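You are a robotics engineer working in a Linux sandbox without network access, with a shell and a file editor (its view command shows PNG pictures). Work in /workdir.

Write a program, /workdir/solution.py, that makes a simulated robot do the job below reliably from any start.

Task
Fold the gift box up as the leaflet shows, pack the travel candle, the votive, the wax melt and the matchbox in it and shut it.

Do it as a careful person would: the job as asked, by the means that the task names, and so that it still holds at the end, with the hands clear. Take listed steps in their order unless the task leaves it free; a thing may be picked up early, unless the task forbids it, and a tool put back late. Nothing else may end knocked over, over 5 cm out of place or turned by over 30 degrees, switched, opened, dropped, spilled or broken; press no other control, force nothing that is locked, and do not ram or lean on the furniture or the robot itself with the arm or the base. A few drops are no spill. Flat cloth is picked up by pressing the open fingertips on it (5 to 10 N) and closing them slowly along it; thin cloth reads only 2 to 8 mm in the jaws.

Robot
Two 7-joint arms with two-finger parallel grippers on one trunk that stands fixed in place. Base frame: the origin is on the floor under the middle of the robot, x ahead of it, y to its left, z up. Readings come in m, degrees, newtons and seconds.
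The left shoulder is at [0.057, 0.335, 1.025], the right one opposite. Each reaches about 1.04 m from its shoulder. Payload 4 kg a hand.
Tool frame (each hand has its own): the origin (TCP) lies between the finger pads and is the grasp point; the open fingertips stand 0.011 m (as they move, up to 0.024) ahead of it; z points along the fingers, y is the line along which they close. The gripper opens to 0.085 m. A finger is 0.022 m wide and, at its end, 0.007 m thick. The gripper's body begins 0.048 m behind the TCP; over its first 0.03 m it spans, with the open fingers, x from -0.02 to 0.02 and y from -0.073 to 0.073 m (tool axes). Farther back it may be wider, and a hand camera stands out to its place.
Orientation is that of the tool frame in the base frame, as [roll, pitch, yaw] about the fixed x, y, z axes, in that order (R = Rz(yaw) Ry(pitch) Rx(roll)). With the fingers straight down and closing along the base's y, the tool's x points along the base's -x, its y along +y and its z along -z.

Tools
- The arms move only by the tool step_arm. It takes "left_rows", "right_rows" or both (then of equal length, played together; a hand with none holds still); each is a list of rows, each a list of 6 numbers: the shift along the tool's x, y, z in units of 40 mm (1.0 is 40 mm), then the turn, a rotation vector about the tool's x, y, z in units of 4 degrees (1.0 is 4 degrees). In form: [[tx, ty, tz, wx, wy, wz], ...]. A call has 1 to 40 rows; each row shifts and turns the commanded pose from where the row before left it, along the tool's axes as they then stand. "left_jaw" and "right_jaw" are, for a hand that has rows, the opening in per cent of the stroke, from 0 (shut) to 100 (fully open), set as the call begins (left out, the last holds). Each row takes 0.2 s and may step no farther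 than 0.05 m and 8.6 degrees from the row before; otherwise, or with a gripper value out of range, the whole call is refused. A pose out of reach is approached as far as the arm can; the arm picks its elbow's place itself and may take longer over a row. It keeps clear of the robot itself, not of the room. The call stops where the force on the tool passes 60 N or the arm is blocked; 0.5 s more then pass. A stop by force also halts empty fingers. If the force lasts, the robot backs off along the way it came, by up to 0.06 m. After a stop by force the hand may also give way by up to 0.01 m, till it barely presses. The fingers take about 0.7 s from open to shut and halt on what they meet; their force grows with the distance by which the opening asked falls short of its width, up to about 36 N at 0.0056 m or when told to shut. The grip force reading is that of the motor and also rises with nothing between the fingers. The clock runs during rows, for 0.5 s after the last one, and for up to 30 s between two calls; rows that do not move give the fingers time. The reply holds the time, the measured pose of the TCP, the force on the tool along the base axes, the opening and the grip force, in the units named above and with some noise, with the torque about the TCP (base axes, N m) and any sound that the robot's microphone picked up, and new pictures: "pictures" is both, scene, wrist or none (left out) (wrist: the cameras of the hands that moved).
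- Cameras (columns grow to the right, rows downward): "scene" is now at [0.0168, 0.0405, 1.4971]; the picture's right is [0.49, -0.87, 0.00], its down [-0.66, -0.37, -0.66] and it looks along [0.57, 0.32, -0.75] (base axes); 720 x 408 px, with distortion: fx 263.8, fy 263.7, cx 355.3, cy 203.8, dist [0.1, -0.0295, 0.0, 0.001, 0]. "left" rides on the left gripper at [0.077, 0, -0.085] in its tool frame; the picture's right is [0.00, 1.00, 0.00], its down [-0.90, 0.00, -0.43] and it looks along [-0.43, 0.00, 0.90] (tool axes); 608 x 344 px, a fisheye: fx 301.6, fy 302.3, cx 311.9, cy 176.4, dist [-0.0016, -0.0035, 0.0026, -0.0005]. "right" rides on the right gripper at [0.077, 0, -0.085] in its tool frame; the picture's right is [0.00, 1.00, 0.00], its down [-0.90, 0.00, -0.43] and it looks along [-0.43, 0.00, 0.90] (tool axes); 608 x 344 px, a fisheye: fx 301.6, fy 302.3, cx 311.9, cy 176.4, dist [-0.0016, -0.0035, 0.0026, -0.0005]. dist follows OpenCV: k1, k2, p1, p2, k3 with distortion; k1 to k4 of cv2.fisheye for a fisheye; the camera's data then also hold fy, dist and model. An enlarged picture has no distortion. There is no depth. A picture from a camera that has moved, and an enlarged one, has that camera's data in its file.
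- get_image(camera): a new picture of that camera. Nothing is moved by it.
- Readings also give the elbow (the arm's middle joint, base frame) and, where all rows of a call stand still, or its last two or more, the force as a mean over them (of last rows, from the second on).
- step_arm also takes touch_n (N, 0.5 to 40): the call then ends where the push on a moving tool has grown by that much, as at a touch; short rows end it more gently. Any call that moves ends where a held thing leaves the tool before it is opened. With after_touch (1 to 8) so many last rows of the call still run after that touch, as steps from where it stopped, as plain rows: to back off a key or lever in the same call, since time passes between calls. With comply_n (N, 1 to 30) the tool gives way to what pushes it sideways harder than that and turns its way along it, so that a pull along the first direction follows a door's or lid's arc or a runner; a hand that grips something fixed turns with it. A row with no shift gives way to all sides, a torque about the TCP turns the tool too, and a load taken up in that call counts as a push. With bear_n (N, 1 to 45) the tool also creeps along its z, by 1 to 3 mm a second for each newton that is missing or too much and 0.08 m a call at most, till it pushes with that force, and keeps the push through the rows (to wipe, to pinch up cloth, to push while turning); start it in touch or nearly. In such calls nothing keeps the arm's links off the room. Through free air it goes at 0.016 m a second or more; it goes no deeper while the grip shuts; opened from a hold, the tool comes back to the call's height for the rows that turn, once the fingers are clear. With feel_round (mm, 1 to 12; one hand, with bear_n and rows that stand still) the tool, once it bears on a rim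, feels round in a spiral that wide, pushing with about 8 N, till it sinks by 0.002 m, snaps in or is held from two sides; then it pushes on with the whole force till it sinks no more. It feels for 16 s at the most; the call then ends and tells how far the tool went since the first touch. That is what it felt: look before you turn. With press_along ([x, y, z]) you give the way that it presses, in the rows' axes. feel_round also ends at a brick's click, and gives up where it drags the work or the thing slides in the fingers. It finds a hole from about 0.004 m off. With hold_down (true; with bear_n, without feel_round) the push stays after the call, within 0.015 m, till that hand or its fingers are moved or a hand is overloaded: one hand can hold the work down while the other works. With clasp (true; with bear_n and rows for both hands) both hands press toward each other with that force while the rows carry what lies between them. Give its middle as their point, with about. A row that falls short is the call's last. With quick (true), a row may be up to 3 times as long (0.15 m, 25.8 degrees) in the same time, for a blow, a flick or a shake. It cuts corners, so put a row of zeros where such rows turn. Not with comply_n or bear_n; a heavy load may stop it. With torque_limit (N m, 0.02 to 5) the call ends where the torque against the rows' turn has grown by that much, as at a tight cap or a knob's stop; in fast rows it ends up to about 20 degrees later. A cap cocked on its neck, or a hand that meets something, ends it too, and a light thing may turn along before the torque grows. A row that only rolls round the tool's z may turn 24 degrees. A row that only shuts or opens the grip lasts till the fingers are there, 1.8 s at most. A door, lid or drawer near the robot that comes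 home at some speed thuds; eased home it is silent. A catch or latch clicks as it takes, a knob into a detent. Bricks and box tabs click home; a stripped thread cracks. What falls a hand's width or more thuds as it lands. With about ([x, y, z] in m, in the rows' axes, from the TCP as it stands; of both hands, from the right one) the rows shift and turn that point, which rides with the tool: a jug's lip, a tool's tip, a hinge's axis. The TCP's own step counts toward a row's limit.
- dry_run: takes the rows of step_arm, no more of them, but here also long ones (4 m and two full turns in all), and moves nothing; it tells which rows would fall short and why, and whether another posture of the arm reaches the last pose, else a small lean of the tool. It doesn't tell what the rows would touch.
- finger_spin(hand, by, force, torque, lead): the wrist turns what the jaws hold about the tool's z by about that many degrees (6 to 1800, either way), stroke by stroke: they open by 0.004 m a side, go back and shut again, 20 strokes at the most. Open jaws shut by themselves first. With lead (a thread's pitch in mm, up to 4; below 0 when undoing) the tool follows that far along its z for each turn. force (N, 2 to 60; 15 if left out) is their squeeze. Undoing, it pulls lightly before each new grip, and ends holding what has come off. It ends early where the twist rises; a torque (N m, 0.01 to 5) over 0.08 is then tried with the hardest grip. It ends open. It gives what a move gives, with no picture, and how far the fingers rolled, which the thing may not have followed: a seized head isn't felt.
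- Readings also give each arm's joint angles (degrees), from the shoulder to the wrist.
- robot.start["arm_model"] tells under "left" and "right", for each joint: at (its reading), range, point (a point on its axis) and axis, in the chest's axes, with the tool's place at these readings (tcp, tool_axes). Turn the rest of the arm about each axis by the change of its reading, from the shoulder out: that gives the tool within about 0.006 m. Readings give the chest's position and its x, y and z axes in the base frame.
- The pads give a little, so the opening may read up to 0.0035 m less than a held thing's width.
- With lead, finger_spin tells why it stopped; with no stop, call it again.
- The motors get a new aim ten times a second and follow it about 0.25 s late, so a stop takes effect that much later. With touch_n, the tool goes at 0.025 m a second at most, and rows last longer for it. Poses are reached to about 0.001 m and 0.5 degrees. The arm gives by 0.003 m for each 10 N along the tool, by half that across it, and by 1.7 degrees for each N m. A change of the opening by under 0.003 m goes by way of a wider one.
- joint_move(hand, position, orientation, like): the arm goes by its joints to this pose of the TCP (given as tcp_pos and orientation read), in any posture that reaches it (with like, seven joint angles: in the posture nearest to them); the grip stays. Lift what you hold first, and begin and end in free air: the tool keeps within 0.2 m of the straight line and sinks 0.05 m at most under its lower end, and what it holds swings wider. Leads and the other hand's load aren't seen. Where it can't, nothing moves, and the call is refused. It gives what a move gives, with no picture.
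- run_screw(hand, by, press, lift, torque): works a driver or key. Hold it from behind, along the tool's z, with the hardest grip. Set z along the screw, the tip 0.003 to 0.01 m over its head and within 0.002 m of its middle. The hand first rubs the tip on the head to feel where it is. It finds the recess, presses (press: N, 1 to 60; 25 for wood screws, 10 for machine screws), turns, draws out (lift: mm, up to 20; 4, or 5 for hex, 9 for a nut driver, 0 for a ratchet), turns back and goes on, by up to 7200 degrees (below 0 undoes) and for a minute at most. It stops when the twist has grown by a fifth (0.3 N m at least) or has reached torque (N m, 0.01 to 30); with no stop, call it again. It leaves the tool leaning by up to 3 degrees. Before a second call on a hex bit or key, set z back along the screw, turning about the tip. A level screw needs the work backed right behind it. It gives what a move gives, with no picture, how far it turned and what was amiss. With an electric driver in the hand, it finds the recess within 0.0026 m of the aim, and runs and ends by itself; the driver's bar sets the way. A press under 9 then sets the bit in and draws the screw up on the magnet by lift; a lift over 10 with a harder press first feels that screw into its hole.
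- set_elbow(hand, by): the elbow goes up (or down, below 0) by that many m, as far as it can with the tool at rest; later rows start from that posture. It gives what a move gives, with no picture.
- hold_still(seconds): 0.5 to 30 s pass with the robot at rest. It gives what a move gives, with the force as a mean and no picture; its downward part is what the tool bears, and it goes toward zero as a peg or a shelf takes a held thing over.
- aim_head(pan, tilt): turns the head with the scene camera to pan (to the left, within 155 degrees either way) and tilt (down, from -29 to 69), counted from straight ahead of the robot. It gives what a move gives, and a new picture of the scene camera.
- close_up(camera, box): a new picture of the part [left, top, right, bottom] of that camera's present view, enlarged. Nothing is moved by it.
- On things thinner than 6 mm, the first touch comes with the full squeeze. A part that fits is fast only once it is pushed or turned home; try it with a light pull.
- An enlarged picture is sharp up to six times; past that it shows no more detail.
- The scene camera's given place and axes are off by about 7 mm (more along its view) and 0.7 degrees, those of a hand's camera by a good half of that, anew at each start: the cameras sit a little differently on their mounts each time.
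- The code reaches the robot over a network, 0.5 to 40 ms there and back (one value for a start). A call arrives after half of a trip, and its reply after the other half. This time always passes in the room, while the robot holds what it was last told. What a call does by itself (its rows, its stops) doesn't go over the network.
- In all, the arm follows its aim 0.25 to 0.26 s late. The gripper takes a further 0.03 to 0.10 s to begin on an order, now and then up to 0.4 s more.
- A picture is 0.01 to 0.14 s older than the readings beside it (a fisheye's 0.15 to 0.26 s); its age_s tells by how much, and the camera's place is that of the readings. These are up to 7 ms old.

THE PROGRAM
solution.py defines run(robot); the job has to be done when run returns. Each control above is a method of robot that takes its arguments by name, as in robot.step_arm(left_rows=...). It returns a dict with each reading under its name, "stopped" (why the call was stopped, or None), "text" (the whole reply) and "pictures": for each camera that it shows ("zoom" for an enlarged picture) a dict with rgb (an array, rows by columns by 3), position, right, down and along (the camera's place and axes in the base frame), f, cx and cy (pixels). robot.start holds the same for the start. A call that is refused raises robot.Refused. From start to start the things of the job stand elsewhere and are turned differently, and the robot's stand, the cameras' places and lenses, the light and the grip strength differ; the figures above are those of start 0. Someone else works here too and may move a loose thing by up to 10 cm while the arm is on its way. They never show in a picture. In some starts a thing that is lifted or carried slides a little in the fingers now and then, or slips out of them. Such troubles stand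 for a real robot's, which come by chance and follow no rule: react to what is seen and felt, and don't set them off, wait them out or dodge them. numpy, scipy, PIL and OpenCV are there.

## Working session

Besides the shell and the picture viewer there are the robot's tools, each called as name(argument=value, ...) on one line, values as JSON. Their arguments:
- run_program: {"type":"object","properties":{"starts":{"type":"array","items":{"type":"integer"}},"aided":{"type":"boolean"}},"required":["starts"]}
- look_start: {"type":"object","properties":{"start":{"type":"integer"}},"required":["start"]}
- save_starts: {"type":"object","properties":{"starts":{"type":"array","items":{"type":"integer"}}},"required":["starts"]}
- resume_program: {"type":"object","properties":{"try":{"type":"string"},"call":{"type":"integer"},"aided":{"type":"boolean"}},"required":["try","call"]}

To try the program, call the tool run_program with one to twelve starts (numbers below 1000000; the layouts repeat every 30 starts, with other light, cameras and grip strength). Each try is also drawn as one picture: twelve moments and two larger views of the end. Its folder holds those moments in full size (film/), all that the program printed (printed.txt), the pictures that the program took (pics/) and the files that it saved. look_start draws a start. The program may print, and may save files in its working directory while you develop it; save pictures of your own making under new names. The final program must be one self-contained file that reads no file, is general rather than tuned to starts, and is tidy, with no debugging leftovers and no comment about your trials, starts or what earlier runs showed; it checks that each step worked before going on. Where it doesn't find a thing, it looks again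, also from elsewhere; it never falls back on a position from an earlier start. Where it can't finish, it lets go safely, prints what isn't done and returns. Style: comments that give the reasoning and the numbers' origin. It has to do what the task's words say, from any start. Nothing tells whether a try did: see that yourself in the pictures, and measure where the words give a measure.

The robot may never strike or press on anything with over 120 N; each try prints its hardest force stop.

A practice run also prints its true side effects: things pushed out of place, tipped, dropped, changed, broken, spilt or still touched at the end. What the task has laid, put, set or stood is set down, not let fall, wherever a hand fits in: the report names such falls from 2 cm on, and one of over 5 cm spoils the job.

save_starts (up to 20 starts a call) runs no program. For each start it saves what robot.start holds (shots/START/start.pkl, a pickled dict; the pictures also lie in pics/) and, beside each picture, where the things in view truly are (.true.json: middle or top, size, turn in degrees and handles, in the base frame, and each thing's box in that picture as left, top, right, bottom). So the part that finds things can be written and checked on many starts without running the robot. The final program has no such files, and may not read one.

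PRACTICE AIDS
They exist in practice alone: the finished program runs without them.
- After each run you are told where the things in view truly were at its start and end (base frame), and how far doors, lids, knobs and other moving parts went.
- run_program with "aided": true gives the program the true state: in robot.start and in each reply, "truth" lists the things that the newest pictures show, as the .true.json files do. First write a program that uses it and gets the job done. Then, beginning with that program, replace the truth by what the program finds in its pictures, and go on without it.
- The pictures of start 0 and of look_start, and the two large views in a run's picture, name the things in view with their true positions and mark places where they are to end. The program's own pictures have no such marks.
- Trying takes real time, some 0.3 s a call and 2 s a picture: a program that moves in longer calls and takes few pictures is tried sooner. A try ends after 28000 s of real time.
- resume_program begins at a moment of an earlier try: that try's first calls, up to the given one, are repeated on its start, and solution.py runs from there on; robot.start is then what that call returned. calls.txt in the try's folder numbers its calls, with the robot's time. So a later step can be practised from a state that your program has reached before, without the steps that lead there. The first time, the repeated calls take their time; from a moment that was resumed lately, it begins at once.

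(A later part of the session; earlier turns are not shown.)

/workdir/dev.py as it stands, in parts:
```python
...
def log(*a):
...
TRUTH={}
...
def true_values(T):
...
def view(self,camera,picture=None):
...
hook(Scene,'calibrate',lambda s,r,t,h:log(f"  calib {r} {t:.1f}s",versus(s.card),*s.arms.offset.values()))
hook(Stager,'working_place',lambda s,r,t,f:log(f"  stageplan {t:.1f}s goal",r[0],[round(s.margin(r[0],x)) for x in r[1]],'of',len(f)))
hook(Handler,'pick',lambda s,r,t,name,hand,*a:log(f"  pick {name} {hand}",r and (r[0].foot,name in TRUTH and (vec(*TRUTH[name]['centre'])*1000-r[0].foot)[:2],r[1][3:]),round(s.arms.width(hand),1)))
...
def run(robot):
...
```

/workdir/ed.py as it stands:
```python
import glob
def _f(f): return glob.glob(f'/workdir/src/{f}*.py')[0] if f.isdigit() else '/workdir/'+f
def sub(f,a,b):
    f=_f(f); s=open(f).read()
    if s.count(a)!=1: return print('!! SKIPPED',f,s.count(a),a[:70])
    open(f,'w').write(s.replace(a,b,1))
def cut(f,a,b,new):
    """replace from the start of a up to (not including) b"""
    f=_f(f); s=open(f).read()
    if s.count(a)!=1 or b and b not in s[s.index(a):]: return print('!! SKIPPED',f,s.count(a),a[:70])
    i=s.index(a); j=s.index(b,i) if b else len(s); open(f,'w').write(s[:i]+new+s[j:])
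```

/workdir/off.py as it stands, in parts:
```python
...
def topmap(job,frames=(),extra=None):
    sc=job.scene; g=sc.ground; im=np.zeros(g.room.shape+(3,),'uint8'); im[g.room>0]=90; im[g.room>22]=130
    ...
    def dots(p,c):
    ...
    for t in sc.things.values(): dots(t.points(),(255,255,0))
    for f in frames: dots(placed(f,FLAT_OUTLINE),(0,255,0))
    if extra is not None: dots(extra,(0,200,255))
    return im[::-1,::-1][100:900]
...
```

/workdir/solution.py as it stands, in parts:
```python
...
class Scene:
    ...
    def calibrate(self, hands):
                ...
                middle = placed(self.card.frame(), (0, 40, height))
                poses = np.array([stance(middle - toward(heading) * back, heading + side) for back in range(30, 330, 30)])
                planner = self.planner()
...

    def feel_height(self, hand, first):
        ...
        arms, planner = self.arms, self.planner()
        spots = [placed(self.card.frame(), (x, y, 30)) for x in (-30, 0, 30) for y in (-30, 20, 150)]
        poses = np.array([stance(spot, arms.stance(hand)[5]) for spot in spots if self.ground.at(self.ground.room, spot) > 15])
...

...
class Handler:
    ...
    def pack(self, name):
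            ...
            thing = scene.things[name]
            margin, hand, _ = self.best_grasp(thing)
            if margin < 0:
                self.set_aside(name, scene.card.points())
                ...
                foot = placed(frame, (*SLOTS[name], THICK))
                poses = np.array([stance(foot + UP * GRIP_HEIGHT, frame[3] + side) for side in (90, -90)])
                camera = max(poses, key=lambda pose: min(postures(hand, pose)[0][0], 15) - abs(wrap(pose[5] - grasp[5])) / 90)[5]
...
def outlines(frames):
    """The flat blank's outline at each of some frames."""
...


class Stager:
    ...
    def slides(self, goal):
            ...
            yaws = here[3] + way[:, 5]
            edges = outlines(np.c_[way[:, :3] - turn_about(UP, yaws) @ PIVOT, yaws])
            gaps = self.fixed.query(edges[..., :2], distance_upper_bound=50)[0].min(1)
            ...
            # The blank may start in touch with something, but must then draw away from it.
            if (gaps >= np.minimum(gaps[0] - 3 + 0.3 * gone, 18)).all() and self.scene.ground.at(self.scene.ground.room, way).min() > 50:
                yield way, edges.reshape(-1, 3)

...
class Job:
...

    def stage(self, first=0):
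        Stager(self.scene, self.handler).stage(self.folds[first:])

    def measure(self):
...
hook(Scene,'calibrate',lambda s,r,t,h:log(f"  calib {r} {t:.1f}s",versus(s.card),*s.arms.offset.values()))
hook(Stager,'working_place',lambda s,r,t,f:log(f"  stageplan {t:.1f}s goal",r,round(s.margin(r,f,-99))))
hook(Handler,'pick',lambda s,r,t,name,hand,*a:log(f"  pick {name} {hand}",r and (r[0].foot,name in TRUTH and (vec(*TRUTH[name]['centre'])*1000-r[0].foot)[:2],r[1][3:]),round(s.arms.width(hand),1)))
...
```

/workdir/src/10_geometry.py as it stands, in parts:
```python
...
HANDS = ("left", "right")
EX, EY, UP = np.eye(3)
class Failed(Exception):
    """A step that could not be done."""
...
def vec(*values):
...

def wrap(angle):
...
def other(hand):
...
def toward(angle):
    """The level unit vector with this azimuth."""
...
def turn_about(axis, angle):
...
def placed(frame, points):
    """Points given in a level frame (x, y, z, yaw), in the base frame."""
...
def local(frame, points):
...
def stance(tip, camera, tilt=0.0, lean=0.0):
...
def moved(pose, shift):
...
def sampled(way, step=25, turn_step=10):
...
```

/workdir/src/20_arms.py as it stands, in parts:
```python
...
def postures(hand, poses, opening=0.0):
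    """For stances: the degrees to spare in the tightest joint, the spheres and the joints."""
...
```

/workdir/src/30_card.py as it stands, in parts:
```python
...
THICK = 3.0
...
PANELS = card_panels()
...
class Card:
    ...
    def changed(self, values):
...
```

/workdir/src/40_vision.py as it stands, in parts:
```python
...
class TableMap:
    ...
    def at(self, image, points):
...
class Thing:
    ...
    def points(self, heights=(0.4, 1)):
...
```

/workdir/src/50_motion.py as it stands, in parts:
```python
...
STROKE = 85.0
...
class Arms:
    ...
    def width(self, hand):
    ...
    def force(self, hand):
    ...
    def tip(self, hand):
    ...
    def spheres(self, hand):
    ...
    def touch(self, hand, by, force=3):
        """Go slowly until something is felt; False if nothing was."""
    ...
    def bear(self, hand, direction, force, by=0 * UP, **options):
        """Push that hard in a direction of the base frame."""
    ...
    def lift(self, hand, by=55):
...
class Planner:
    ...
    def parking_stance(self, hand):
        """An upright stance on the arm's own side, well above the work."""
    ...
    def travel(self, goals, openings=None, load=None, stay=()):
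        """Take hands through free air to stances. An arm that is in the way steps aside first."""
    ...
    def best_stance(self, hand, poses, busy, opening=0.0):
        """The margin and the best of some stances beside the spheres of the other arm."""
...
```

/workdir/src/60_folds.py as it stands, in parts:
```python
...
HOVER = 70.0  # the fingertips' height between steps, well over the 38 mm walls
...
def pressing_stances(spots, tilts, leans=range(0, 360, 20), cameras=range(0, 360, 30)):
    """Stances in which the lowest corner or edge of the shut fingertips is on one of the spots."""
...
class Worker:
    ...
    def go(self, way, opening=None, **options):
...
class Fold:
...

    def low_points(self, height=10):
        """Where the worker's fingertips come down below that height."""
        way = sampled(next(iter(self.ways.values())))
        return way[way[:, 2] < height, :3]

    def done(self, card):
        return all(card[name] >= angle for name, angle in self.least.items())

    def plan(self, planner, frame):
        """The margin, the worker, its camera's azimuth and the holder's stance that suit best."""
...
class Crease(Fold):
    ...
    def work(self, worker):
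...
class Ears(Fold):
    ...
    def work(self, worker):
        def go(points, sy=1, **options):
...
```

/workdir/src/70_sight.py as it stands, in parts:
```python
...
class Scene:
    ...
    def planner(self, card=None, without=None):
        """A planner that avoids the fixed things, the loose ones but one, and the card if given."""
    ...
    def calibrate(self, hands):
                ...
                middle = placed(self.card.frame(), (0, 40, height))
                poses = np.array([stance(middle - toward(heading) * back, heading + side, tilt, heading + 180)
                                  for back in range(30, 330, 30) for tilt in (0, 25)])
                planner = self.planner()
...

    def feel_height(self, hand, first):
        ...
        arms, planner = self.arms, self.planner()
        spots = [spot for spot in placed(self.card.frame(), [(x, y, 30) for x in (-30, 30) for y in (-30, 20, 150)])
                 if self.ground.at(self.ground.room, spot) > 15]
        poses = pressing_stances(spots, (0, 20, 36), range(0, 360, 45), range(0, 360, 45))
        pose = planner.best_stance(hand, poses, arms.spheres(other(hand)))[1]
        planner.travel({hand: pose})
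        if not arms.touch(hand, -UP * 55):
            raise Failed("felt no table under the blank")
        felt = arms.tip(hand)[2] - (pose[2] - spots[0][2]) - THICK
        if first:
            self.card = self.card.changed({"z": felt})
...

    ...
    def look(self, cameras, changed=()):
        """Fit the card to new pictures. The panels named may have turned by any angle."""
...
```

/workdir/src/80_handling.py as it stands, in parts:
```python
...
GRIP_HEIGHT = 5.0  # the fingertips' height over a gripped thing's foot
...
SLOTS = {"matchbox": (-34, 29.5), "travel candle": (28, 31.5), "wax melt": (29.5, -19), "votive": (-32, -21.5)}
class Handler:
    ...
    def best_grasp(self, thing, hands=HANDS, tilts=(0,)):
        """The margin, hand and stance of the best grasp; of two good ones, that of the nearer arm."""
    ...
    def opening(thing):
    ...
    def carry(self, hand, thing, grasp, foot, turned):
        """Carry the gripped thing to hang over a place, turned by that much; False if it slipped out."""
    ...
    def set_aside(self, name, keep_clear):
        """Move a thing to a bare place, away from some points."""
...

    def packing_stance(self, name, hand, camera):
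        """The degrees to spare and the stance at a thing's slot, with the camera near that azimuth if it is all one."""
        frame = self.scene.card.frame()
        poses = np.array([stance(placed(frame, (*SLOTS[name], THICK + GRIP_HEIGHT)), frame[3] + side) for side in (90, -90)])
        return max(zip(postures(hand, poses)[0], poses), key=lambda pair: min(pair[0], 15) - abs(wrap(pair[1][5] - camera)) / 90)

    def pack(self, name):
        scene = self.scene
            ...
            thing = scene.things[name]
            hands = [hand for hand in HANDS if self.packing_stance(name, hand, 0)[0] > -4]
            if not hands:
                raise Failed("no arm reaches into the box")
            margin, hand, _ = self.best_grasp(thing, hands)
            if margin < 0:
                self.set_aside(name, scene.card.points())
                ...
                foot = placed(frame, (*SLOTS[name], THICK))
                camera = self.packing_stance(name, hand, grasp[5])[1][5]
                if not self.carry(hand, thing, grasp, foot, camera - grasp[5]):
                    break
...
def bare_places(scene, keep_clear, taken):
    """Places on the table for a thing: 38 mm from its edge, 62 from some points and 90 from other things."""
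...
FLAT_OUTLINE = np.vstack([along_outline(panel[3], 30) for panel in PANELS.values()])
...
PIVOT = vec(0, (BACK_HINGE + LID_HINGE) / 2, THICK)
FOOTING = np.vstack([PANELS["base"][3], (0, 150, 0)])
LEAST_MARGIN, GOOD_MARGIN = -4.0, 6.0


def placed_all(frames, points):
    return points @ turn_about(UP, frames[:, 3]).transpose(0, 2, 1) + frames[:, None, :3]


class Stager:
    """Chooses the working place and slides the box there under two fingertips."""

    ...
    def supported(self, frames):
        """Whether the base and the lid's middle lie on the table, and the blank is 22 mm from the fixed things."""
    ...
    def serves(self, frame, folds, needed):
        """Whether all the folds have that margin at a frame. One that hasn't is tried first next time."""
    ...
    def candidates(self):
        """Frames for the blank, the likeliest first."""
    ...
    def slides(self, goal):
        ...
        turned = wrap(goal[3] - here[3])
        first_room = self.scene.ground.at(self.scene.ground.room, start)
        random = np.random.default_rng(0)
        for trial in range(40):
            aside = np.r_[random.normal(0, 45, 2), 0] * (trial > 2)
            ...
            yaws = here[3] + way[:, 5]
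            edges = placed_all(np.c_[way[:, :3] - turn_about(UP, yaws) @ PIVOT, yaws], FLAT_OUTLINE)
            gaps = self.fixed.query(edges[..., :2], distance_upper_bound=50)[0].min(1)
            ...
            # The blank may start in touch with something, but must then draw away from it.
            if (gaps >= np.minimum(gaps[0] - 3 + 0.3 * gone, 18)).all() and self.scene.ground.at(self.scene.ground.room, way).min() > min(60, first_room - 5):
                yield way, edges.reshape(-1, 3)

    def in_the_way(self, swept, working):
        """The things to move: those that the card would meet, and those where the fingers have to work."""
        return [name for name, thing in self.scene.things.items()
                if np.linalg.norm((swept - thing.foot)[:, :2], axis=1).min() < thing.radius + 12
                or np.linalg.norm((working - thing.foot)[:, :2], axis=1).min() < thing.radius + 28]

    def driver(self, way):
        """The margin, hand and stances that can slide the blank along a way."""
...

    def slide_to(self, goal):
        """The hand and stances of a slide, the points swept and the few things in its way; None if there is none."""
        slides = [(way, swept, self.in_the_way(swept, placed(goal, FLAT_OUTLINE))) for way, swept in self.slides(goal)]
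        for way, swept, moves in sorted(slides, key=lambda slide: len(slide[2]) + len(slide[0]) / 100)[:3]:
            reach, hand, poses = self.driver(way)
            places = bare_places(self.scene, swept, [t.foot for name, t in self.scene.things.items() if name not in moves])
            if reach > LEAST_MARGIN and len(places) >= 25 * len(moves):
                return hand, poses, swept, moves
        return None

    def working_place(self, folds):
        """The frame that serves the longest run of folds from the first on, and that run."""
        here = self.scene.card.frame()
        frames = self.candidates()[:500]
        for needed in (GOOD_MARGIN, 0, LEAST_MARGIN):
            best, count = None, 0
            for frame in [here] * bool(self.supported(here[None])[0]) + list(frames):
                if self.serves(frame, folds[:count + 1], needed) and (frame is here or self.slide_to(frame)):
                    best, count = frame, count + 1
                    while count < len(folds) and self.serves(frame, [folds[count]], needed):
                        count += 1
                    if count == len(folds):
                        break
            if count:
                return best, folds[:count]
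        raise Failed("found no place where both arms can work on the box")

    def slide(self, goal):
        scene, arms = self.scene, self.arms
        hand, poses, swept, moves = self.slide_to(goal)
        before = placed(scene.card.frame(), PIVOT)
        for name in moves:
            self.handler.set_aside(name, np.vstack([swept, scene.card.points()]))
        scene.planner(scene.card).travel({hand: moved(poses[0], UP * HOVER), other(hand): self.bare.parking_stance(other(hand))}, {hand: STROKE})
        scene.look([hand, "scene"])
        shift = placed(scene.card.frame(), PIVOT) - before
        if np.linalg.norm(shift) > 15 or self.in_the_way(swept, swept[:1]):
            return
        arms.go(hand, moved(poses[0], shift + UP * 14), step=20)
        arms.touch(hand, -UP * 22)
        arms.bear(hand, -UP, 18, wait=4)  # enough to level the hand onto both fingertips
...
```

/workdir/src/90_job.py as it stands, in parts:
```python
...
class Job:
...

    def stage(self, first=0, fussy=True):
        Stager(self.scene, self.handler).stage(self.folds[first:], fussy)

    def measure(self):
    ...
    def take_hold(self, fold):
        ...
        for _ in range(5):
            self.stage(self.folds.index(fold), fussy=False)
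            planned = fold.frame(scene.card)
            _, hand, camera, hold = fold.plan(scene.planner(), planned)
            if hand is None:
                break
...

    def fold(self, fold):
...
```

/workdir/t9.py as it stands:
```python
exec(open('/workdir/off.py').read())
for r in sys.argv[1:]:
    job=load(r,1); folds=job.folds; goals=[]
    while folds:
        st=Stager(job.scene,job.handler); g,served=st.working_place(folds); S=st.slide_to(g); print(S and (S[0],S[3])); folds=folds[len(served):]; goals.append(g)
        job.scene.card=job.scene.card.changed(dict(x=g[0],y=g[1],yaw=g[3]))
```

```bash
cd /workdir; python3 - <<'E'
from ed import *
cut('80','LEAST_MARGIN, GOOD_MARGIN = ','class Stager:','''FOOTING = np.vstack([PANELS["base"][3], (0, 150, 0)])
LEAST_MARGIN, GOOD_MARGIN = -4.0, 6.0


def placed_all(frames, points):
    return points @ turn_about(UP, frames[:, 3]).transpose(0, 2, 1) + frames[:, None, :3]


''')
sub('80','edges = outlines(np.c_[way[:, :3] - turn_about(UP, yaws) @ PIVOT, yaws])','edges = placed_all(np.c_[way[:, :3] - turn_about(UP, yaws) @ PIVOT, yaws], FLAT_OUTLINE)')
sub('80','.room, way).min() > 50:','.room, way).min() > min(60, first_room - 5):')
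sub('80','''        random = np.random.default_rng(0)
        for trial in range(40):''','''        first_room = self.scene.ground.at(self.scene.ground.room, start)
        random = np.random.default_rng(0)
        for trial in range(40):''')
cut('80','    def in_the_way(self','    def driver(','''    def in_the_way(self, swept, working):
        """The things to move: those that the card would meet, and those where the fingers have to work."""
        return [name for name, thing in self.scene.things.items()
                if np.linalg.norm((swept - thing.foot)[:, :2], axis=1).min() < thing.radius + 12
                or np.linalg.norm((working - thing.foot)[:, :2], axis=1).min() < thing.radius + 28]

''')
cut('80','    def slide_to(self, goal):',None,'''    def slide_to(self, goal):
        """The hand and stances of a slide, the points swept and the few things in its way; None if there is none."""
        slides = [(way, swept, self.in_the_way(swept, placed(goal, FLAT_OUTLINE))) for way, swept in self.slides(goal)]
        for way, swept, moves in sorted(slides, key=lambda slide: len(slide[2]) + len(slide[0]) / 100)[:3]:
            reach, hand, poses = self.driver(way)
            places = bare_places(self.scene, swept, [t.foot for name, t in self.scene.things.items() if name not in moves])
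            if reach > LEAST_MARGIN and len(places) >= 25 * len(moves):
                return hand, poses, swept, moves
        return None

    def working_place(self, folds):
        """The frame that serves the longest run of folds from the first on, and that run."""
        here = self.scene.card.frame()
        frames = self.candidates()[:500]
        for needed in (GOOD_MARGIN, 0, LEAST_MARGIN):
            best, count = None, 0
            for frame in [here] * bool(self.supported(here[None])[0]) + list(frames):
                if self.serves(frame, folds[:count + 1], needed) and (frame is here or self.slide_to(frame)):
                    best, count = frame, count + 1
                    while count < len(folds) and self.serves(frame, [folds[count]], needed):
                        count += 1
                    if count == len(folds):
                        break
            if count:
                return best, folds[:count]
        raise Failed("found no place where both arms can work on the box")

    def slide(self, goal):
        scene, arms = self.scene, self.arms
        hand, poses, swept, moves = self.slide_to(goal)
        before = placed(scene.card.frame(), PIVOT)
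        for name in moves:
            self.handler.set_aside(name, np.vstack([swept, scene.card.points()]))
        scene.planner(scene.card).travel({hand: moved(poses[0], UP * HOVER), other(hand): self.bare.parking_stance(other(hand))}, {hand: STROKE})
        scene.look([hand, "scene"])
        shift = placed(scene.card.frame(), PIVOT) - before
        if np.linalg.norm(shift) > 15 or self.in_the_way(swept, swept[:1]):
            return
        arms.go(hand, moved(poses[0], shift + UP * 14), step=20)
        arms.touch(hand, -UP * 22)
        arms.bear(hand, -UP, 18, wait=4)  # enough to level the hand onto both fingertips
        shift[2] = arms.stance(hand)[2] - poses[0, 2]
        arms.go(hand, moved(poses, shift), step=16, bear_n=18)
        arms.lift(hand, HOVER + 60)
        scene.card = scene.card.changed({"x": goal[0], "y": goal[1], "yaw": goal[3]})
        scene.look([hand, "scene"])

    def stage(self, folds, fussy=False):
        """See to it that the first of these folds can be done; if fussy, as many of them as possible."""
        scene, goal = self.scene, None
        for _ in range(7):
            here = scene.card.frame()
            if goal is None:
                ready = not fussy and self.serves(here, folds[:1], LEAST_MARGIN)
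            else:
                off = np.linalg.norm(placed(here, FLAT_OUTLINE) - placed(goal, FLAT_OUTLINE), axis=1).max()
                ready = off < 12 or off < 60 and self.serves(here, served, 2)
            if ready:
                for name in self.in_the_way(scene.card.points(), placed(here, folds[0].low_points(45))):
                    self.handler.set_aside(name, np.vstack([scene.card.points(), placed(here, FLAT_OUTLINE)]))
                return
            if goal is None or self.slide_to(goal) is None:
                goal, served = self.working_place(folds)
            if (goal != here).any():
                self.slide(goal)
        raise Failed("could not slide the box to a working place")
''')
sub('60','''    def done(self, card):''','''    def low_points(self, height=10):
        """Where the worker's fingertips come down below that height."""
        way = sampled(next(iter(self.ways.values())))
        return way[way[:, 2] < height, :3]

    def done(self, card):''')
sub('70','''                poses = np.array([stance(middle - toward(heading) * back, heading + side) for back in range(30, 330, 30)])''',
'''                poses = np.array([stance(middle - toward(heading) * back, heading + side, tilt, heading + 180)
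                                  for back in range(30, 330, 30) for tilt in (0, 25)])''')
cut('70','        spots = [placed(self.card.frame(), (x, y, 30))','        if first:','''        spots = [spot for spot in placed(self.card.frame(), [(x, y, 30) for x in (-30, 30) for y in (-30, 20, 150)])
                 if self.ground.at(self.ground.room, spot) > 15]
        poses = pressing_stances(spots, (0, 20, 36), range(0, 360, 45), range(0, 360, 45))
        pose = planner.best_stance(hand, poses, arms.spheres(other(hand)))[1]
        planner.travel({hand: pose})
        if not arms.touch(hand, -UP * 55):
            raise Failed("felt no table under the blank")
        felt = arms.tip(hand)[2] - (pose[2] - spots[0][2]) - THICK
''')
sub('90','''    def stage(self, first=0):
        Stager(self.scene, self.handler).stage(self.folds[first:])
''','''    def stage(self, first=0, fussy=True):
        Stager(self.scene, self.handler).stage(self.folds[first:], fussy)
''')
cut('90','            planned = fold.frame(scene.card)','            if hand is None:','''            self.stage(self.folds.index(fold), fussy=False)
            planned = fold.frame(scene.card)
            _, hand, camera, hold = fold.plan(scene.planner(), planned)
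''')
sub('80','''            margin, hand, _ = self.best_grasp(thing)
            if margin < 0:''','''            hands = [hand for hand in HANDS if self.packing_stance(name, hand, 0)[0] > -4]
            if not hands:
                raise Failed("no arm reaches into the box")
            margin, hand, _ = self.best_grasp(thing, hands)
            if margin < 0:''')
cut('80','                poses = np.array([stance(foot + UP * GRIP_HEIGHT, frame[3] + side)','                if not self.carry(hand, thing, grasp, foot, camera','''                camera = self.packing_stance(name, hand, grasp[5])[1][5]
''')
sub('80','''    def pack(self, name):''','''    def packing_stance(self, name, hand, camera):
        """The degrees to spare and the stance at a thing's slot, with the camera near that azimuth if it is all one."""
        frame = self.scene.card.frame()
        poses = np.array([stance(placed(frame, (*SLOTS[name], THICK + GRIP_HEIGHT)), frame[3] + side) for side in (90, -90)])
        return max(zip(postures(hand, poses)[0], poses), key=lambda pair: min(pair[0], 15) - abs(wrap(pair[1][5] - camera)) / 90)

    def pack(self, name):''')
sub('dev.py','''goal",r,round(s.margin(r,f,-99))))''','''goal",r[0],[round(s.margin(r[0],x)) for x in r[1]],'of',len(f)))''')
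sub('off.py','dots(outlines(f[None])[0]','dots(placed(f,FLAT_OUTLINE)')
E
python3 t9.py 044_start72 & python3 t9.py 044_start60 044_start62 > /tmp/o2; wait; cat /tmp/o2
```

```text
  stageplan 39.6s goal [ 525.  -275.   739.6   30. ] [16, 7, 12] of 10
('right', ['travel candle', 'wax melt'])
  stageplan 34.1s goal [ 575.  -275.   739.6  135. ] [12, 9, 9, 7] of 7
('right', ['travel candle', 'wax melt'])
  stageplan 0.7s goal [ 475.  -250.   739.6  195. ] [6, 16, 16] of 3
('right', ['travel candle', 'wax melt'])
  stageplan 52.5s goal [475.  150.  739.6 270. ] [16, 16, 16, 7, 9, 16, 14, 16, 16] of 10
('left', ['travel candle', 'wax melt'])
  stageplan 0.4s goal [475.  100.  739.6 195. ] [16] of 1
('left', ['travel candle'])
  stageplan 25.7s goal [500.  100.  739.6 210. ] [16, 16, 14, 12, 14, 16, 16, 16, 16, 16] of 10
('left', ['travel candle', 'wax melt'])
```

```bash
cd /workdir; ./B until=16
```

```text
(no output)
```

run_program(starts=[60,62,72], aided=true)

```text
start 60: the program ran to its end; ended at 128 s after 54 calls; force stops 1, the hardest at 60 N; side effects: none; picture: runs/045_start60/film.png
truly, at the start (base frame, m): gift box middle [0.604, 0.075, 0.741], turned -58.0 degrees; travel candle middle [0.481, 0.241, 0.753], turned 29.0 degrees; gift box inside top [0.606, 0.075, 0.743], turned -58.0 degrees; votive middle [0.729, -0.093, 0.754], turned 173.0 degrees; wax melt middle [0.65, 0.29, 0.749], turned 33.0 degrees; matchbox middle [0.821, 0.021, 0.748], turned 115.0 degrees; gift box right front ear middle [0.582, -0.044, 0.741], turned to 0.0 degrees (shut 90.0, open 0.0); gift box inner wall middle [0.5, 0.009, 0.741], turned to 0.0 degrees (shut 90.0, open 0.0); gift box wall top middle [0.517, 0.02, 0.741], turned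 to 0.0 degrees (shut 90.0, open 0.0); gift box front wall middle [0.535, 0.031, 0.741], turned to -0.0 degrees (shut 90.0, open 0.0); gift box left back ear middle [0.626, 0.193, 0.741], turned to 0.0 degrees (shut 90.0, open 0.0); gift box right side middle [0.651, -0.001, 0.741], turned to 0.0 degrees (shut 90.0, open 0.0); gift box left side middle [0.557, 0.15, 0.741], turned to 0.0 degrees (shut 90.0, open 0.0); leaflet middle [0.802, 0.427, 0.873], turned -47.0 degrees; gift box left lid wing middle [0.698, 0.227, 0.741], turned to 0.0 degrees (shut 90.0, open 0.0); gift box left front ear middle [0.488, 0.106, 0.741], turned to 0.0 degrees (shut 90.0, open 0.0)
truly, at the end (base frame, m): gift box middle [0.549, 0.094, 0.741], turned -70.0 degrees; travel candle middle [0.516, 0.32, 0.753], turned 30.0 degrees; gift box inside top [0.551, 0.095, 0.743], turned -70.0 degrees; votive middle [0.729, -0.093, 0.754], turned 173.0 degrees; wax melt middle [0.604, 0.307, 0.749], turned 32.0 degrees; matchbox middle [0.821, 0.021, 0.748], turned 115.0 degrees; gift box back wall middle [0.626, 0.122, 0.742], turned to 0.0 degrees (shut 90.0, open 0.0); gift box left back ear middle [0.595, 0.205, 0.742], turned to 1.1 degrees (shut 90.0, open 0.0); gift box lid middle [0.698, 0.148, 0.742], turned to -0.0 degrees (shut 90.0, open 0.0); gift box left side middle [0.519, 0.178, 0.742], turned to 1.3 degrees (shut 90.0, open 0.0); gift box right back ear middle [0.656, 0.038, 0.742], turned to 1.2 degrees (shut 90.0, open 0.0); gift box left lid wing middle [0.673, 0.224, 0.742], turned to 0.5 degrees (shut 90.0, open 0.0); gift box right lid wing middle [0.728, 0.074, 0.742], turned to 0.2 degrees (shut 90.0, open 0.0); gift box right side middle [0.58, 0.01, 0.742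], turned to 0.8 degrees (shut 90.0, open 0.0); gift box lid flap middle [0.766, 0.172, 0.742], turned to 0.0 degrees (shut 90.0, open 0.0); gift box front wall middle [0.472, 0.066, 0.742], turned to -0.0 degrees (shut 90.0, open 0.0)
truly, parts that move: gift box right front ear turns from 90 (shut) to 0 (open) degrees: 0 at the start, 0 to 0 on the way, 0 at the end; gift box inner wall turns from 90 (shut) to 0 (open) degrees: 0 at the start, 0 to 0 on the way, 0 at the end; gift box wall top turns from 90 (shut) to 0 (open) degrees: 0 at the start, 0 to 0 on the way, 0 at the end; gift box front wall turns from 90 (shut) to 0 (open) degrees: -0 at the start, -0 to -0 on the way, -0 at the end; gift box left back ear turns from 90 (shut) to 0 (open) degrees: 0 at the start, 0 to 1.1 on the way, 1.1 at the end; gift box right side turns from 90 (shut) to 0 (open) degrees: 0 at the start, 0 to 0.8 on the way, 0.8 at the end; gift box left side turns from 90 (shut) to 0 (open) degrees: 0 at the start, 0 to 1.3 on the way, 1.3 at the end; gift box left lid wing turns from 90 (shut) to 0 (open) degrees: 0 at the start, 0 to 0.5 on the way, 0.5 at the end

start 62: the program ran to its end; ended at 296 s after 169 calls; force stops 0; side effects: none; picture: runs/045_start62/film.png
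truly, at the start (base frame, m): gift box middle [0.598, -0.002, 0.741], turned -43.0 degrees; travel candle middle [0.401, 0.251, 0.753], turned -48.0 degrees; gift box inside top [0.599, -0.001, 0.743], turned -43.0 degrees; votive middle [0.68, -0.153, 0.754], turned -150.0 degrees; wax melt middle [0.523, 0.163, 0.749], turned 76.0 degrees; matchbox middle [0.749, -0.27, 0.748], turned -72.0 degrees; gift box inner wall middle [0.514, -0.092, 0.741], turned to 0.0 degrees (shut 90.0, open 0.0); gift box wall top middle [0.528, -0.077, 0.741], turned to 0.0 degrees (shut 90.0, open 0.0); gift box right front ear middle [0.607, -0.123, 0.741], turned to 0.0 degrees (shut 90.0, open 0.0); gift box front wall middle [0.542, -0.062, 0.741], turned to -0.0 degrees (shut 90.0, open 0.0); gift box left front ear middle [0.477, -0.001, 0.741], turned to 0.0 degrees (shut 90.0, open 0.0); gift box right side middle [0.663, -0.063, 0.741], turned to 0.0 degrees (shut 90.0, open 0.0); gift box left back ear middle [0.589, 0.117, 0.741], turned to 0.0 degrees (shut 90.0, open 0.0); gift box left side middle [0.533, 0.059, 0.741], turned to 0.0 degrees (shut 90.0, open 0.0); gift box left lid wing middle [0.65, 0.169, 0.741], turned to 0.0 degrees (shut 90.0, open 0.0); gift box back wall middle [0.654, 0.057, 0.741], turned to -0.0 degrees (shut 90.0, open 0.0)
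truly, at the end (base frame, m): gift box middle [0.491, 0.098, 0.742], turned -140.0 degrees; travel candle middle [0.393, 0.275, 0.753], turned -37.0 degrees; gift box inside top [0.492, 0.097, 0.743], turned -140.0 degrees; votive middle [0.68, -0.153, 0.754], turned -150.0 degrees; wax melt middle [0.606, 0.259, 0.749], turned 75.0 degrees; gift box back wall middle [0.544, 0.036, 0.741], turned to -0.0 degrees (shut 90.0, open 0.0); gift box lid middle [0.594, -0.022, 0.742], turned to 0.1 degrees (shut 90.0, open 0.0); gift box right back ear middle [0.476, -0.021, 0.742], turned to 1.3 degrees (shut 90.0, open 0.0); gift box left back ear middle [0.611, 0.094, 0.742], turned to 1.3 degrees (shut 90.0, open 0.0); gift box right lid wing middle [0.534, -0.076, 0.742], turned to 0.1 degrees (shut 90.0, open 0.0); gift box left lid wing middle [0.656, 0.027, 0.742], turned to 0.4 degrees (shut 90.0, open 0.0); gift box right side middle [0.423, 0.041, 0.742], turned to 1.0 degrees (shut 90.0, open 0.0); gift box left side middle [0.559, 0.156, 0.742], turned to 0.9 degrees (shut 90.0, open 0.0); gift box lid flap middle [0.64, -0.077, 0.742], turned to 0.0 degrees (shut 90.0, open 0.0); gift box front wall middle [0.438, 0.161, 0.742], turned to 0.2 degrees (shut 90.0, open 0.0); gift box wall top middle [0.425, 0.177, 0.742], turned to -0.0 degrees (shut 90.0, open 0.0)
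truly, parts that move: gift box inner wall turns from 90 (shut) to 0 (open) degrees: 0 at the start, 0 to 0 on the way, -0 at the end; gift box wall top turns from 90 (shut) to 0 (open) degrees: 0 at the start, 0 to 0 on the way, -0 at the end; gift box right front ear turns from 90 (shut) to 0 (open) degrees: 0 at the start, 0 to 0 on the way, -0 at the end; gift box front wall turns from 90 (shut) to 0 (open) degrees: -0 at the start, -0 to 0.3 on the way, 0.2 at the end; gift box left front ear turns from 90 (shut) to 0 (open) degrees: 0 at the start, 0 to 0 on the way, -0 at the end; gift box right side turns from 90 (shut) to 0 (open) degrees: 0 at the start, 0 to 1 on the way, 1 at the end; gift box left back ear turns from 90 (shut) to 0 (open) degrees: 0 at the start, 0 to 1.4 on the way, 1.3 at the end; gift box left side turns from 90 (shut) to 0 (open) degrees: 0 at the start, 0 to 1 on the way, 0.9 at the end

start 72: the program ran to its end; ended at 134 s after 59 calls; force stops 0; side effects: none; picture: runs/045_start72/film.png
truly, at the start (base frame, m): gift box middle [0.518, -0.535, 0.741], turned 82.0 degrees; travel candle middle [0.515, -0.25, 0.753], turned 88.0 degrees; gift box inside top [0.516, -0.534, 0.743], turned 82.0 degrees; votive middle [0.682, -0.762, 0.754], turned 87.0 degrees; wax melt middle [0.473, -0.338, 0.749], turned 124.0 degrees; matchbox middle [0.461, -0.757, 0.748], turned -167.0 degrees; gift box left back ear middle [0.425, -0.611, 0.741], turned to 0.0 degrees (shut 90.0, open 0.0); gift box left side middle [0.505, -0.623, 0.741], turned to 0.0 degrees (shut 90.0, open 0.0); gift box back wall middle [0.437, -0.523, 0.741], turned to -0.0 degrees (shut 90.0, open 0.0); gift box left lid wing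 middle [0.347, -0.591, 0.741], turned to 0.0 degrees (shut 90.0, open 0.0); gift box left front ear middle [0.586, -0.634, 0.741], turned to 0.0 degrees (shut 90.0, open 0.0); gift box lid middle [0.361, -0.512, 0.741], turned to -0.0 degrees (shut 90.0, open 0.0); gift box front wall middle [0.599, -0.546, 0.741], turned to -0.0 degrees (shut 90.0, open 0.0); gift box right back ear middle [0.45, -0.435, 0.741], turned to 0.0 degrees (shut 90.0, open 0.0); gift box right side middle [0.53, -0.446, 0.741], turned to 0.0 degrees (shut 90.0, open 0.0); gift box wall top middle [0.619, -0.549, 0.741], turned to -0.0 degrees (shut 90.0, open 0.0)
truly, at the end (base frame, m): gift box middle [0.51, -0.309, 0.742], turned 47.0 degrees; travel candle middle [0.679, -0.202, 0.753], turned 89.0 degrees; gift box inside top [0.509, -0.308, 0.743], turned 47.0 degrees; votive middle [0.682, -0.762, 0.754], turned 87.0 degrees; wax melt middle [0.398, -0.686, 0.749], turned 125.0 degrees; matchbox middle [0.461, -0.757, 0.748], turned -167.0 degrees; gift box right back ear middle [0.511, -0.189, 0.742], turned to 0.0 degrees (shut 90.0, open 0.0); gift box back wall middle [0.45, -0.254, 0.742], turned to -0.0 degrees (shut 90.0, open 0.0); gift box right lid wing middle [0.446, -0.142, 0.742], turned to 1.0 degrees (shut 90.0, open 0.0); gift box right side middle [0.571, -0.243, 0.742], turned to -0.0 degrees (shut 90.0, open 0.0); gift box lid middle [0.394, -0.202, 0.742], turned to 0.0 degrees (shut 90.0, open 0.0); gift box left back ear middle [0.391, -0.32, 0.742], turned to 0.4 degrees (shut 90.0, open 0.0); gift box lid flap middle [0.341, -0.153, 0.742], turned to 0.0 degrees (shut 90.0, open 0.0); gift box left lid wing middle [0.338, -0.259, 0.742], turned to 0.9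 degrees (shut 90.0, open 0.0); gift box right front ear middle [0.631, -0.299, 0.742], turned to 0.0 degrees (shut 90.0, open 0.0); gift box left side middle [0.45, -0.375, 0.742], turned to 0.3 degrees (shut 90.0, open 0.0)
truly, parts that move: gift box left back ear turns from 90 (shut) to 0 (open) degrees: 0 at the start, 0 to 0.4 on the way, 0.4 at the end; gift box left side turns from 90 (shut) to 0 (open) degrees: 0 at the start, 0 to 0.3 on the way, 0.3 at the end; gift box back wall turns from 90 (shut) to 0 (open) degrees: -0 at the start, -0 to -0 on the way, -0 at the end; gift box left lid wing turns from 90 (shut) to 0 (open) degrees: 0 at the start, 0 to 0.9 on the way, 0.9 at the end; gift box left front ear turns from 90 (shut) to 0 (open) degrees: 0 at the start, 0 to 0 on the way, 0 at the end; gift box lid turns from 90 (shut) to 0 (open) degrees: -0 at the start, -0 to 0.2 on the way, 0 at the end; gift box front wall turns from 90 (shut) to 0 (open) degrees: -0 at the start, -0 to -0 on the way, -0 at the end; gift box right back ear turns from 90 (shut) to 0 (open) degrees: 0 at the start, 0 to 0.1 on the way, 0 at the end
```

```bash
cd /workdir; for s in 60 62 72; do ./L $s 5; done
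```

```text
/workdir/runs/045_start60
[21 45s] STEP 1 bring the blank within reach
[21 45s] stageplan 55.0s goal [475 150 739.5 270] [16, 16, 16, 7, 9, 16, 14, 16, 16] of 10
[28 87s] pick travel candle left ([479.6, 242.5, 739.5], [-2.6, -0.5], [0, 0, 90] 47.6
[33 96s] set_down travel candle [515 320 739.5] high 0.0
[40 105s] pick wax melt left ([651.5, 290.1, 739.5], [-0.5, 0.9], [0, 0, 150] 42.6
[45 113s] set_down wax melt [605 305 739.5] high 0.0
[48 117s] look2 0.96 0.3s at [602.9 76.1 739.5 302] err [1.5 0.3 0.5] 0.0
[52 125s] STOP stopped in row 9 (left hand: the force on the tool passed its limit at 60 N (the readings are from after the stop; the commanded pose is now the mea
[52 125s] FAILED Failed('stopped in row 9 (left hand: the force on the tool passed its limit at 60 N (the readings are from after the stop; the commanded pose is now the measured one' move:740 < go:750 < slide:1721 < stage:1743 < stage:1775 < run:1930
/workdir/runs/045_start62
[22 44s] survey 0.7s at [598.7 0.4 739.6 317.1] err [1.2 -2.2 0.4] -0.1 TC[-2.5 0.3] matchbox[0.9 -6.1] votive[0 -4.2] WM[-3 -0.4]
[22 44s] STEP 1 bring the blank within reach
[22 44s] stageplan 24.4s goal [500 100 739.6 210] [16, 16, 16, 12, 14, 16, 16, 16, 16, 16] of 10
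[27 80s] find_again travel candle TC[-3.1 1.5] matchbox[0.9 -6.1] votive[0 -4.2] WM[-3 -0.4]
[34 90s] pick travel candle left ([309.9, 212.8, 739.6], [-0.9, 1.2], [15, 0, 0] 47.5
[39 98s] set_down travel candle [395 275 739.6] high 0.0
[46 107s] pick wax melt left ([521.7, 164.9, 739.6], [2.3, 0.1], [0, 0, -0] 45.1
[51 115s] set_down wax melt [605 260 739.6] high 0.0
[54 119s] look2 0.94 0.3s at [597.9 -0.6 739.6 317] err [1 -0.9 0.4] 0.0
[61 132s] look2 0.09 0.7s at [490.5 86.2 739.6 217.2] err [33.2 37.8 0.4] 39.8
[61 132s] STEP 2 measure the blank's place
[66 147s] left hand out of reach, approached as far as the arm can: row 1
[77 169s] right hand out of reach, approached as far as the arm can: row 1
[90 192s] calib True 2.7s at [487.4 36.9 739.7 257.3] err [0.8 0.8 0.3] -0.3 [0.8 -1.6 0] [-0.7 1.6 -0]
[90 192s] STEP 3 fold up the right side
[90 192s] stageplan 9.0s goal [500 100 739.7 210] [16, 16, 16, 12, 14, 16, 16, 16, 16, 16] of 10
[93 207s] look2 0.95 0.3s at [487.8 36.9 739.7 257.4] err [0.8 0.4 0.3] -0.4
[98 216s] STOP stopped in row 3 (right hand: the held thing left the tool; the commanded pose is now the measured one
[101 218s] look2 0.94 0.7s at [480.4 74.3 739.7 236.4] err [1.3 0.4 0.3] -0.4
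[104 221s] look2 0.91 0.3s at [480.4 74.7 739.7 236.7] err [1.6 0.5 0.3] -0.7
[109 229s] STOP stopped in row 3 (right hand: the held thing left the tool; the commanded pose is now the measured one
[112 231s] look2 0.95 0.7s at [481.8 81.2 739.7 232.4] err [0.9 0.9 0.3] -0.4
[115 234s] look2 0.90 0.3s at [482.3 81.4 739.7 232.5] err [1.3 0.7 0.3] -0.5
[120 242s] STOP stopped in row 3 (right hand: the held thing left the tool; the commanded pose is now the measured one
[123 244s] look2 0.98 0.7s at [484.2 87.6 739.7 228.6] err [1.4 0.9 0.3] -0.6
[126 246s] look2 0.90 0.3s at [483.7 87.3 739.7 228.6] err [0.8 1.1 0.3] -0.6
[131 255s] STOP stopped in row 3 (right hand: the held thing left the tool; the commanded pose is now the measured one
[134 257s] look2 0.95 0.7s at [484.4 90.3 739.7 226.5] err [-0.2 0.7 0.3] -0.5
[137 259s] look2 0.91 0.3s at [485.1 90.9 739.7 226.8] err [0.7 0.5 0.3] -0.8
[142 267s] STOP stopped in row 3 (right hand: the held thing left the tool; the commanded pose is now the measured one
[145 269s] look2 0.96 0.7s at [486.6 94.2 739.7 224.8] err [1.3 0.4 0.3] -0.8
[148 272s] look2 0.92 0.3s at [486.3 94 739.7 224.8] err [0.9 0.5 0.3] -0.8
[153 280s] STOP stopped in row 2 (right hand: the held thing left the tool; the commanded pose is now the measured one
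[156 282s] look2 0.94 0.3s at [488.4 94.6 739.7 223.1] err [0.7 0.2 0.3] -0.1
[159 284s] look2 0.93 0.3s at [488.2 94.9 739.7 223.5] err [0.7 0.5 0.3] -0.5
[164 293s] STOP stopped in row 2 (right hand: the held thing left the tool; the commanded pose is now the measured one
[167 294s] look2 0.95 0.3s at [491 99.1 739.7 220.5] err [0.7 0.8 0.3] -0.5
[167 294s] FAILED Failed('could not slide the box to a working place' stage:1744 < stage:1775 < take_hold:1788 < fold:1810 < run:1930
/workdir/runs/045_start72
[22 46s] survey 0.7s at [515 -534 739.8 81.6] err [-0.5 -3.1 0.2] 0.4 TC[-1 3.6] matchbox[3 -3.5] votive[4.7 -2.5] WM[-0.8 2.6]
[22 46s] STEP 1 bring the blank within reach
[22 46s] stageplan 40.0s goal [525 -275 739.8 30] [16, 7, 12] of 10
[29 88s] pick travel candle right ([514.5, -250.4, 739.8], [-0.5, 1.4], [0, 0, -90] 48.1
[34 96s] set_down travel candle [680 -205 739.8] high 0.0
[41 105s] pick wax melt right ([472.4, -336.1, 739.8], [0.6, -1.9], [0, 0, -90] 45.6
[46 115s] set_down wax melt [395 -685 739.8] high 0.0
[49 118s] look2 0.96 0.3s at [516.7 -534.9 739.8 81.6] err [0.1 -1.3 0.2] 0.4
[54 129s] STOP stopped in row 3 (right hand: the held thing left the tool; the commanded pose is now the measured one
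[57 131s] look2 0.93 0.6s at [509.9 -311.2 739.8 47.2] err [1.7 1.4 0.2] -0.2
[57 131s] FAILED Failed('found no free way for the arms' travel:877 < slide:1712 < stage:1743 < stage:1775 < run:1930
```

```bash
cd /workdir; sed -i 's/n=int(f.split(.\_.)\[-1\]\[:-4\])/n=int(o.get("call",f.split("_")[-1][:-4]))/' B; grep -n "n=int" B; sed -n 46,56p runs/045_start60/calls.txt; cat > x1.py <<'E'
def EXPERIMENT(job):
    sc,arms=job.scene,job.arms; h='left'; arms.opening[h]=STROKE
    def st(tag):
        sc.view('scene'); t=true_values(TRUTH); F=vec(t['x'],t['y'],740,t['yaw'])
        log(tag,'F',arms.force(h),'M',arms.reading[h+'_moment'],'w',round(arms.width(h),1),'tip in box',local(F,arms.tip(h)),'rel yaw',round(wrap(arms.stance(h)[5]-F[3]),1),'q',vec(*arms.reading[h+'_joint angles']))
    st('start'); arms.shift(h,-UP*58,step=20); arms.touch(h,-UP*22); arms.bear(h,-UP,10,wait=4); st('borne')
    arms.shift(h,vec(-50,0,0),step=16,bear_n=10); st('moved -x')
    arms.shift(h,vec(-20,20,0),step=16,bear_n=10); st('moved')
    def spin(by,r,n,F):
        p=arms.stance(h); k=np.arange(1,n+1)
        way=[moved(p,r*(toward(60*i)-toward(0)))+(0,0,0,0,0,by*i/n) for i in k]
        arms.go(h,way,bear_n=F); st(f'spin {by} r{r} n{n} F{F}')
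    spin(-30,0,6,10); spin(30,12,6,10); spin(-30,12,12,10); spin(30,12,6,5); spin(-30,0,6,5); spin(30,20,6,10); spin(-30,12,6,18)
    arms.lift(h)
E
./B from=045_start60:1 call=48 exp=x1.py
```

```text
11:        r,k=o['from'].split(':'); f=glob.glob(f'/workdir/runs/{r}*/ck_{int(k):02d}_*.bin')[0]; n=int(o.get("call",f.split("_")[-1][:-4]))
46 117.4 s step_arm
47 117.4 s get_image
48 117.5 s close_up
49 119.0 s step_arm
50 121.4 s step_arm
51 122.9 s step_arm
52 125.1 s step_arm
53 127.0 s step_arm
54 127.8 s step_arm
045_start60 call 48
```

resume_program(try="045_start60", call=48, aided=true)

```text
start 60: the program ran to its end; ended at 140 s after 22 calls; force stops 1, the hardest at 60 N; side effects: gift is still touched; gift back is still touched; gift lid is still touched; picture: runs/046_start60/film.png
truly, at the start (base frame, m): gift box middle [0.604, 0.075, 0.741], turned -58.0 degrees; travel candle middle [0.481, 0.241, 0.753], turned 29.0 degrees; gift box inside top [0.606, 0.075, 0.743], turned -58.0 degrees; votive middle [0.729, -0.093, 0.754], turned 173.0 degrees; wax melt middle [0.65, 0.29, 0.749], turned 33.0 degrees; matchbox middle [0.821, 0.021, 0.748], turned 115.0 degrees; gift box right front ear middle [0.582, -0.044, 0.741], turned to 0.0 degrees (shut 90.0, open 0.0); gift box inner wall middle [0.5, 0.009, 0.741], turned to 0.0 degrees (shut 90.0, open 0.0); gift box wall top middle [0.517, 0.02, 0.741], turned to 0.0 degrees (shut 90.0, open 0.0); gift box front wall middle [0.535, 0.031, 0.741], turned to -0.0 degrees (shut 90.0, open 0.0); gift box left back ear middle [0.626, 0.193, 0.741], turned to 0.0 degrees (shut 90.0, open 0.0); gift box right side middle [0.651, -0.001, 0.741], turned to 0.0 degrees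 (shut 90.0, open 0.0); gift box left side middle [0.557, 0.15, 0.741], turned to 0.0 degrees (shut 90.0, open 0.0); leaflet middle [0.802, 0.427, 0.873], turned -47.0 degrees; gift box left lid wing middle [0.698, 0.227, 0.741], turned to 0.0 degrees (shut 90.0, open 0.0); gift box left front ear middle [0.488, 0.106, 0.741], turned to 0.0 degrees (shut 90.0, open 0.0)
truly, at the end (base frame, m): gift box middle [0.524, 0.082, 0.741], turned -61.0 degrees; travel candle middle [0.516, 0.32, 0.753], turned 30.0 degrees; gift box inside top [0.525, 0.082, 0.743], turned -61.0 degrees; votive middle [0.729, -0.093, 0.754], turned 173.0 degrees; wax melt middle [0.604, 0.307, 0.749], turned 32.0 degrees; matchbox middle [0.821, 0.021, 0.748], turned 115.0 degrees; gift box back wall middle [0.595, 0.121, 0.741], turned to 0.0 degrees (shut 90.0, open 0.0); gift box left back ear middle [0.551, 0.198, 0.742], turned to 1.2 degrees (shut 90.0, open 0.0); gift box lid middle [0.662, 0.158, 0.742], turned to 0.1 degrees (shut 90.0, open 0.0); gift box right back ear middle [0.637, 0.043, 0.742], turned to 1.3 degrees (shut 90.0, open 0.0); gift box left lid wing middle [0.625, 0.229, 0.742], turned to 1.0 degrees (shut 90.0, open 0.0); gift box left side middle [0.48, 0.16, 0.742], turned to 1.1 degrees (shut 90.0, open 0.0); gift box right lid wing middle [0.703, 0.09, 0.742], turned to 1.0 degrees (shut 90.0, open 0.0); gift box right side middle [0.567, 0.004, 0.742], turned to 1.4 degrees (shut 90.0, open 0.0); gift box lid flap middle [0.725, 0.193, 0.742], turned to 0.0 degrees (shut 90.0, open 0.0); gift box front wall middle [0.452, 0.042, 0.742], turned to 0.0 degrees (shut 90.0, open 0.0)
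truly, parts that move: gift box right front ear turns from 90 (shut) to 0 (open) degrees: 0 at the start, 0 to 0 on the way, 0 at the end; gift box inner wall turns from 90 (shut) to 0 (open) degrees: 0 at the start, 0 to 0 on the way, 0 at the end; gift box wall top turns from 90 (shut) to 0 (open) degrees: 0 at the start, 0 to 0 on the way, 0 at the end; gift box front wall turns from 90 (shut) to 0 (open) degrees: -0 at the start, -0 to -0 on the way, 0 at the end; gift box left back ear turns from 90 (shut) to 0 (open) degrees: 0 at the start, 0 to 1.3 on the way, 1.2 at the end; gift box right side turns from 90 (shut) to 0 (open) degrees: 0 at the start, 0 to 1.4 on the way, 1.4 at the end; gift box left side turns from 90 (shut) to 0 (open) degrees: 0 at the start, 0 to 1.1 on the way, 1.1 at the end; gift box left lid wing turns from 90 (shut) to 0 (open) degrees: 0 at the start, 0 to 1 on the way, 1 at the end
```

```bash
cd /workdir; ./L 60
```

```text
/workdir/runs/046_start60
[49 118s] start F [-0.2 -0.2 0.2] M [0.0, -0.02, -0.04] w 85.4 tip in box [-0.4 83.1 72.6] rel yaw 89.8 q [17.9 58.2 -2.7 53.2 2.8 68.9 -52.1]
[53 124s] borne F [-2.4 1.1 7.9] M [0.0, 0.04, 0.0] w 85.5 tip in box [-1.6 83.3 2.3] rel yaw 89.9 q [17.1 63.2 -4.4 56.1 4.7 60.8 -53.2]
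[55 125s] moved -x F [3.3 0.7 8.3] M [-0.14, -0.12, 0.05] w 86.4 tip in box [-8.3 77.1 2.3] rel yaw 89.9 q [18 57.2 -4.3 70.6 4.5 51.5 -55.3]
[57 126s] moved F [2.5 -2.8 9] M [-0.2, -0.15, 0.03] w 86.8 tip in box [-14.8 75.8 2.2] rel yaw 89.9 q [16.7 54.4 -4.5 77.4 4.5 47.3 -54.4]
[59 128s] spin -30 r0 n6 F10 F [2 -1 9.6] M [-0.12, 0.01, 0.17] w 86.8 tip in box [-13.7 84.1 2.4] rel yaw 69.9 q [13.1 55.2 -11.5 76.8 12.4 48.6 -30.4]
[61 130s] spin 30 r12 n6 F10 F [-2.1 -2.6 11] M [0.03, 0.05, -0.07] w 85.7 tip in box [-11.8 82.1 2.1] rel yaw 84.9 q [17.4 54.4 -3.7 77.2 3.8 48.4 -53.6]
[63 133s] spin -30 r12 n12 F10 F [-1.8 -1.3 8.7] M [-0.11, 0.06, 0.0] w 85.3 tip in box [-16 84.1 2.4] rel yaw 72.9 q [13.6 54.9 -10.8 77 11.6 49 -29.3]
[65 135s] spin 30 r12 n6 F5 F [-1.3 -1.2 3.8] M [0.06, 0.03, 0.01] w 85.3 tip in box [-13.6 84.5 2.7] rel yaw 90.9 q [17.7 54.3 -2.8 77.2 2.9 48.5 -53.1]
[67 137s] spin -30 r0 n6 F5 F [0.1 -0.7 5] M [0.02, 0.02, 0.09] w 85.2 tip in box [-13.9 83.4 2.7] rel yaw 67.9 q [13.9 54.8 -9.9 77.2 10.8 48.9 -28.9]
[69 139s] spin 30 r20 n6 F10 F [-2.3 -1.9 9.4] M [-0.04, -0.02, 0.01] w 85.9 tip in box [-12.2 81.7 2.5] rel yaw 81.9 q [18.2 54.4 -1.9 77 1.8 48.7 -52.4]
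[70 140s] STOP stopped in row 6 (left hand: the force on the tool passed its limit at 60 N (the readings are from after the stop; the commanded pose is now the mea
[70 140s] FAILED Failed('stopped in row 6 (left hand: the force on the tool passed its limit at 60 N (the readings are from after the stop; the commanded pose is now the measured one' move:740 < go:750 < spin:1948 < EXPERIMENT:1949 < run:1927
```

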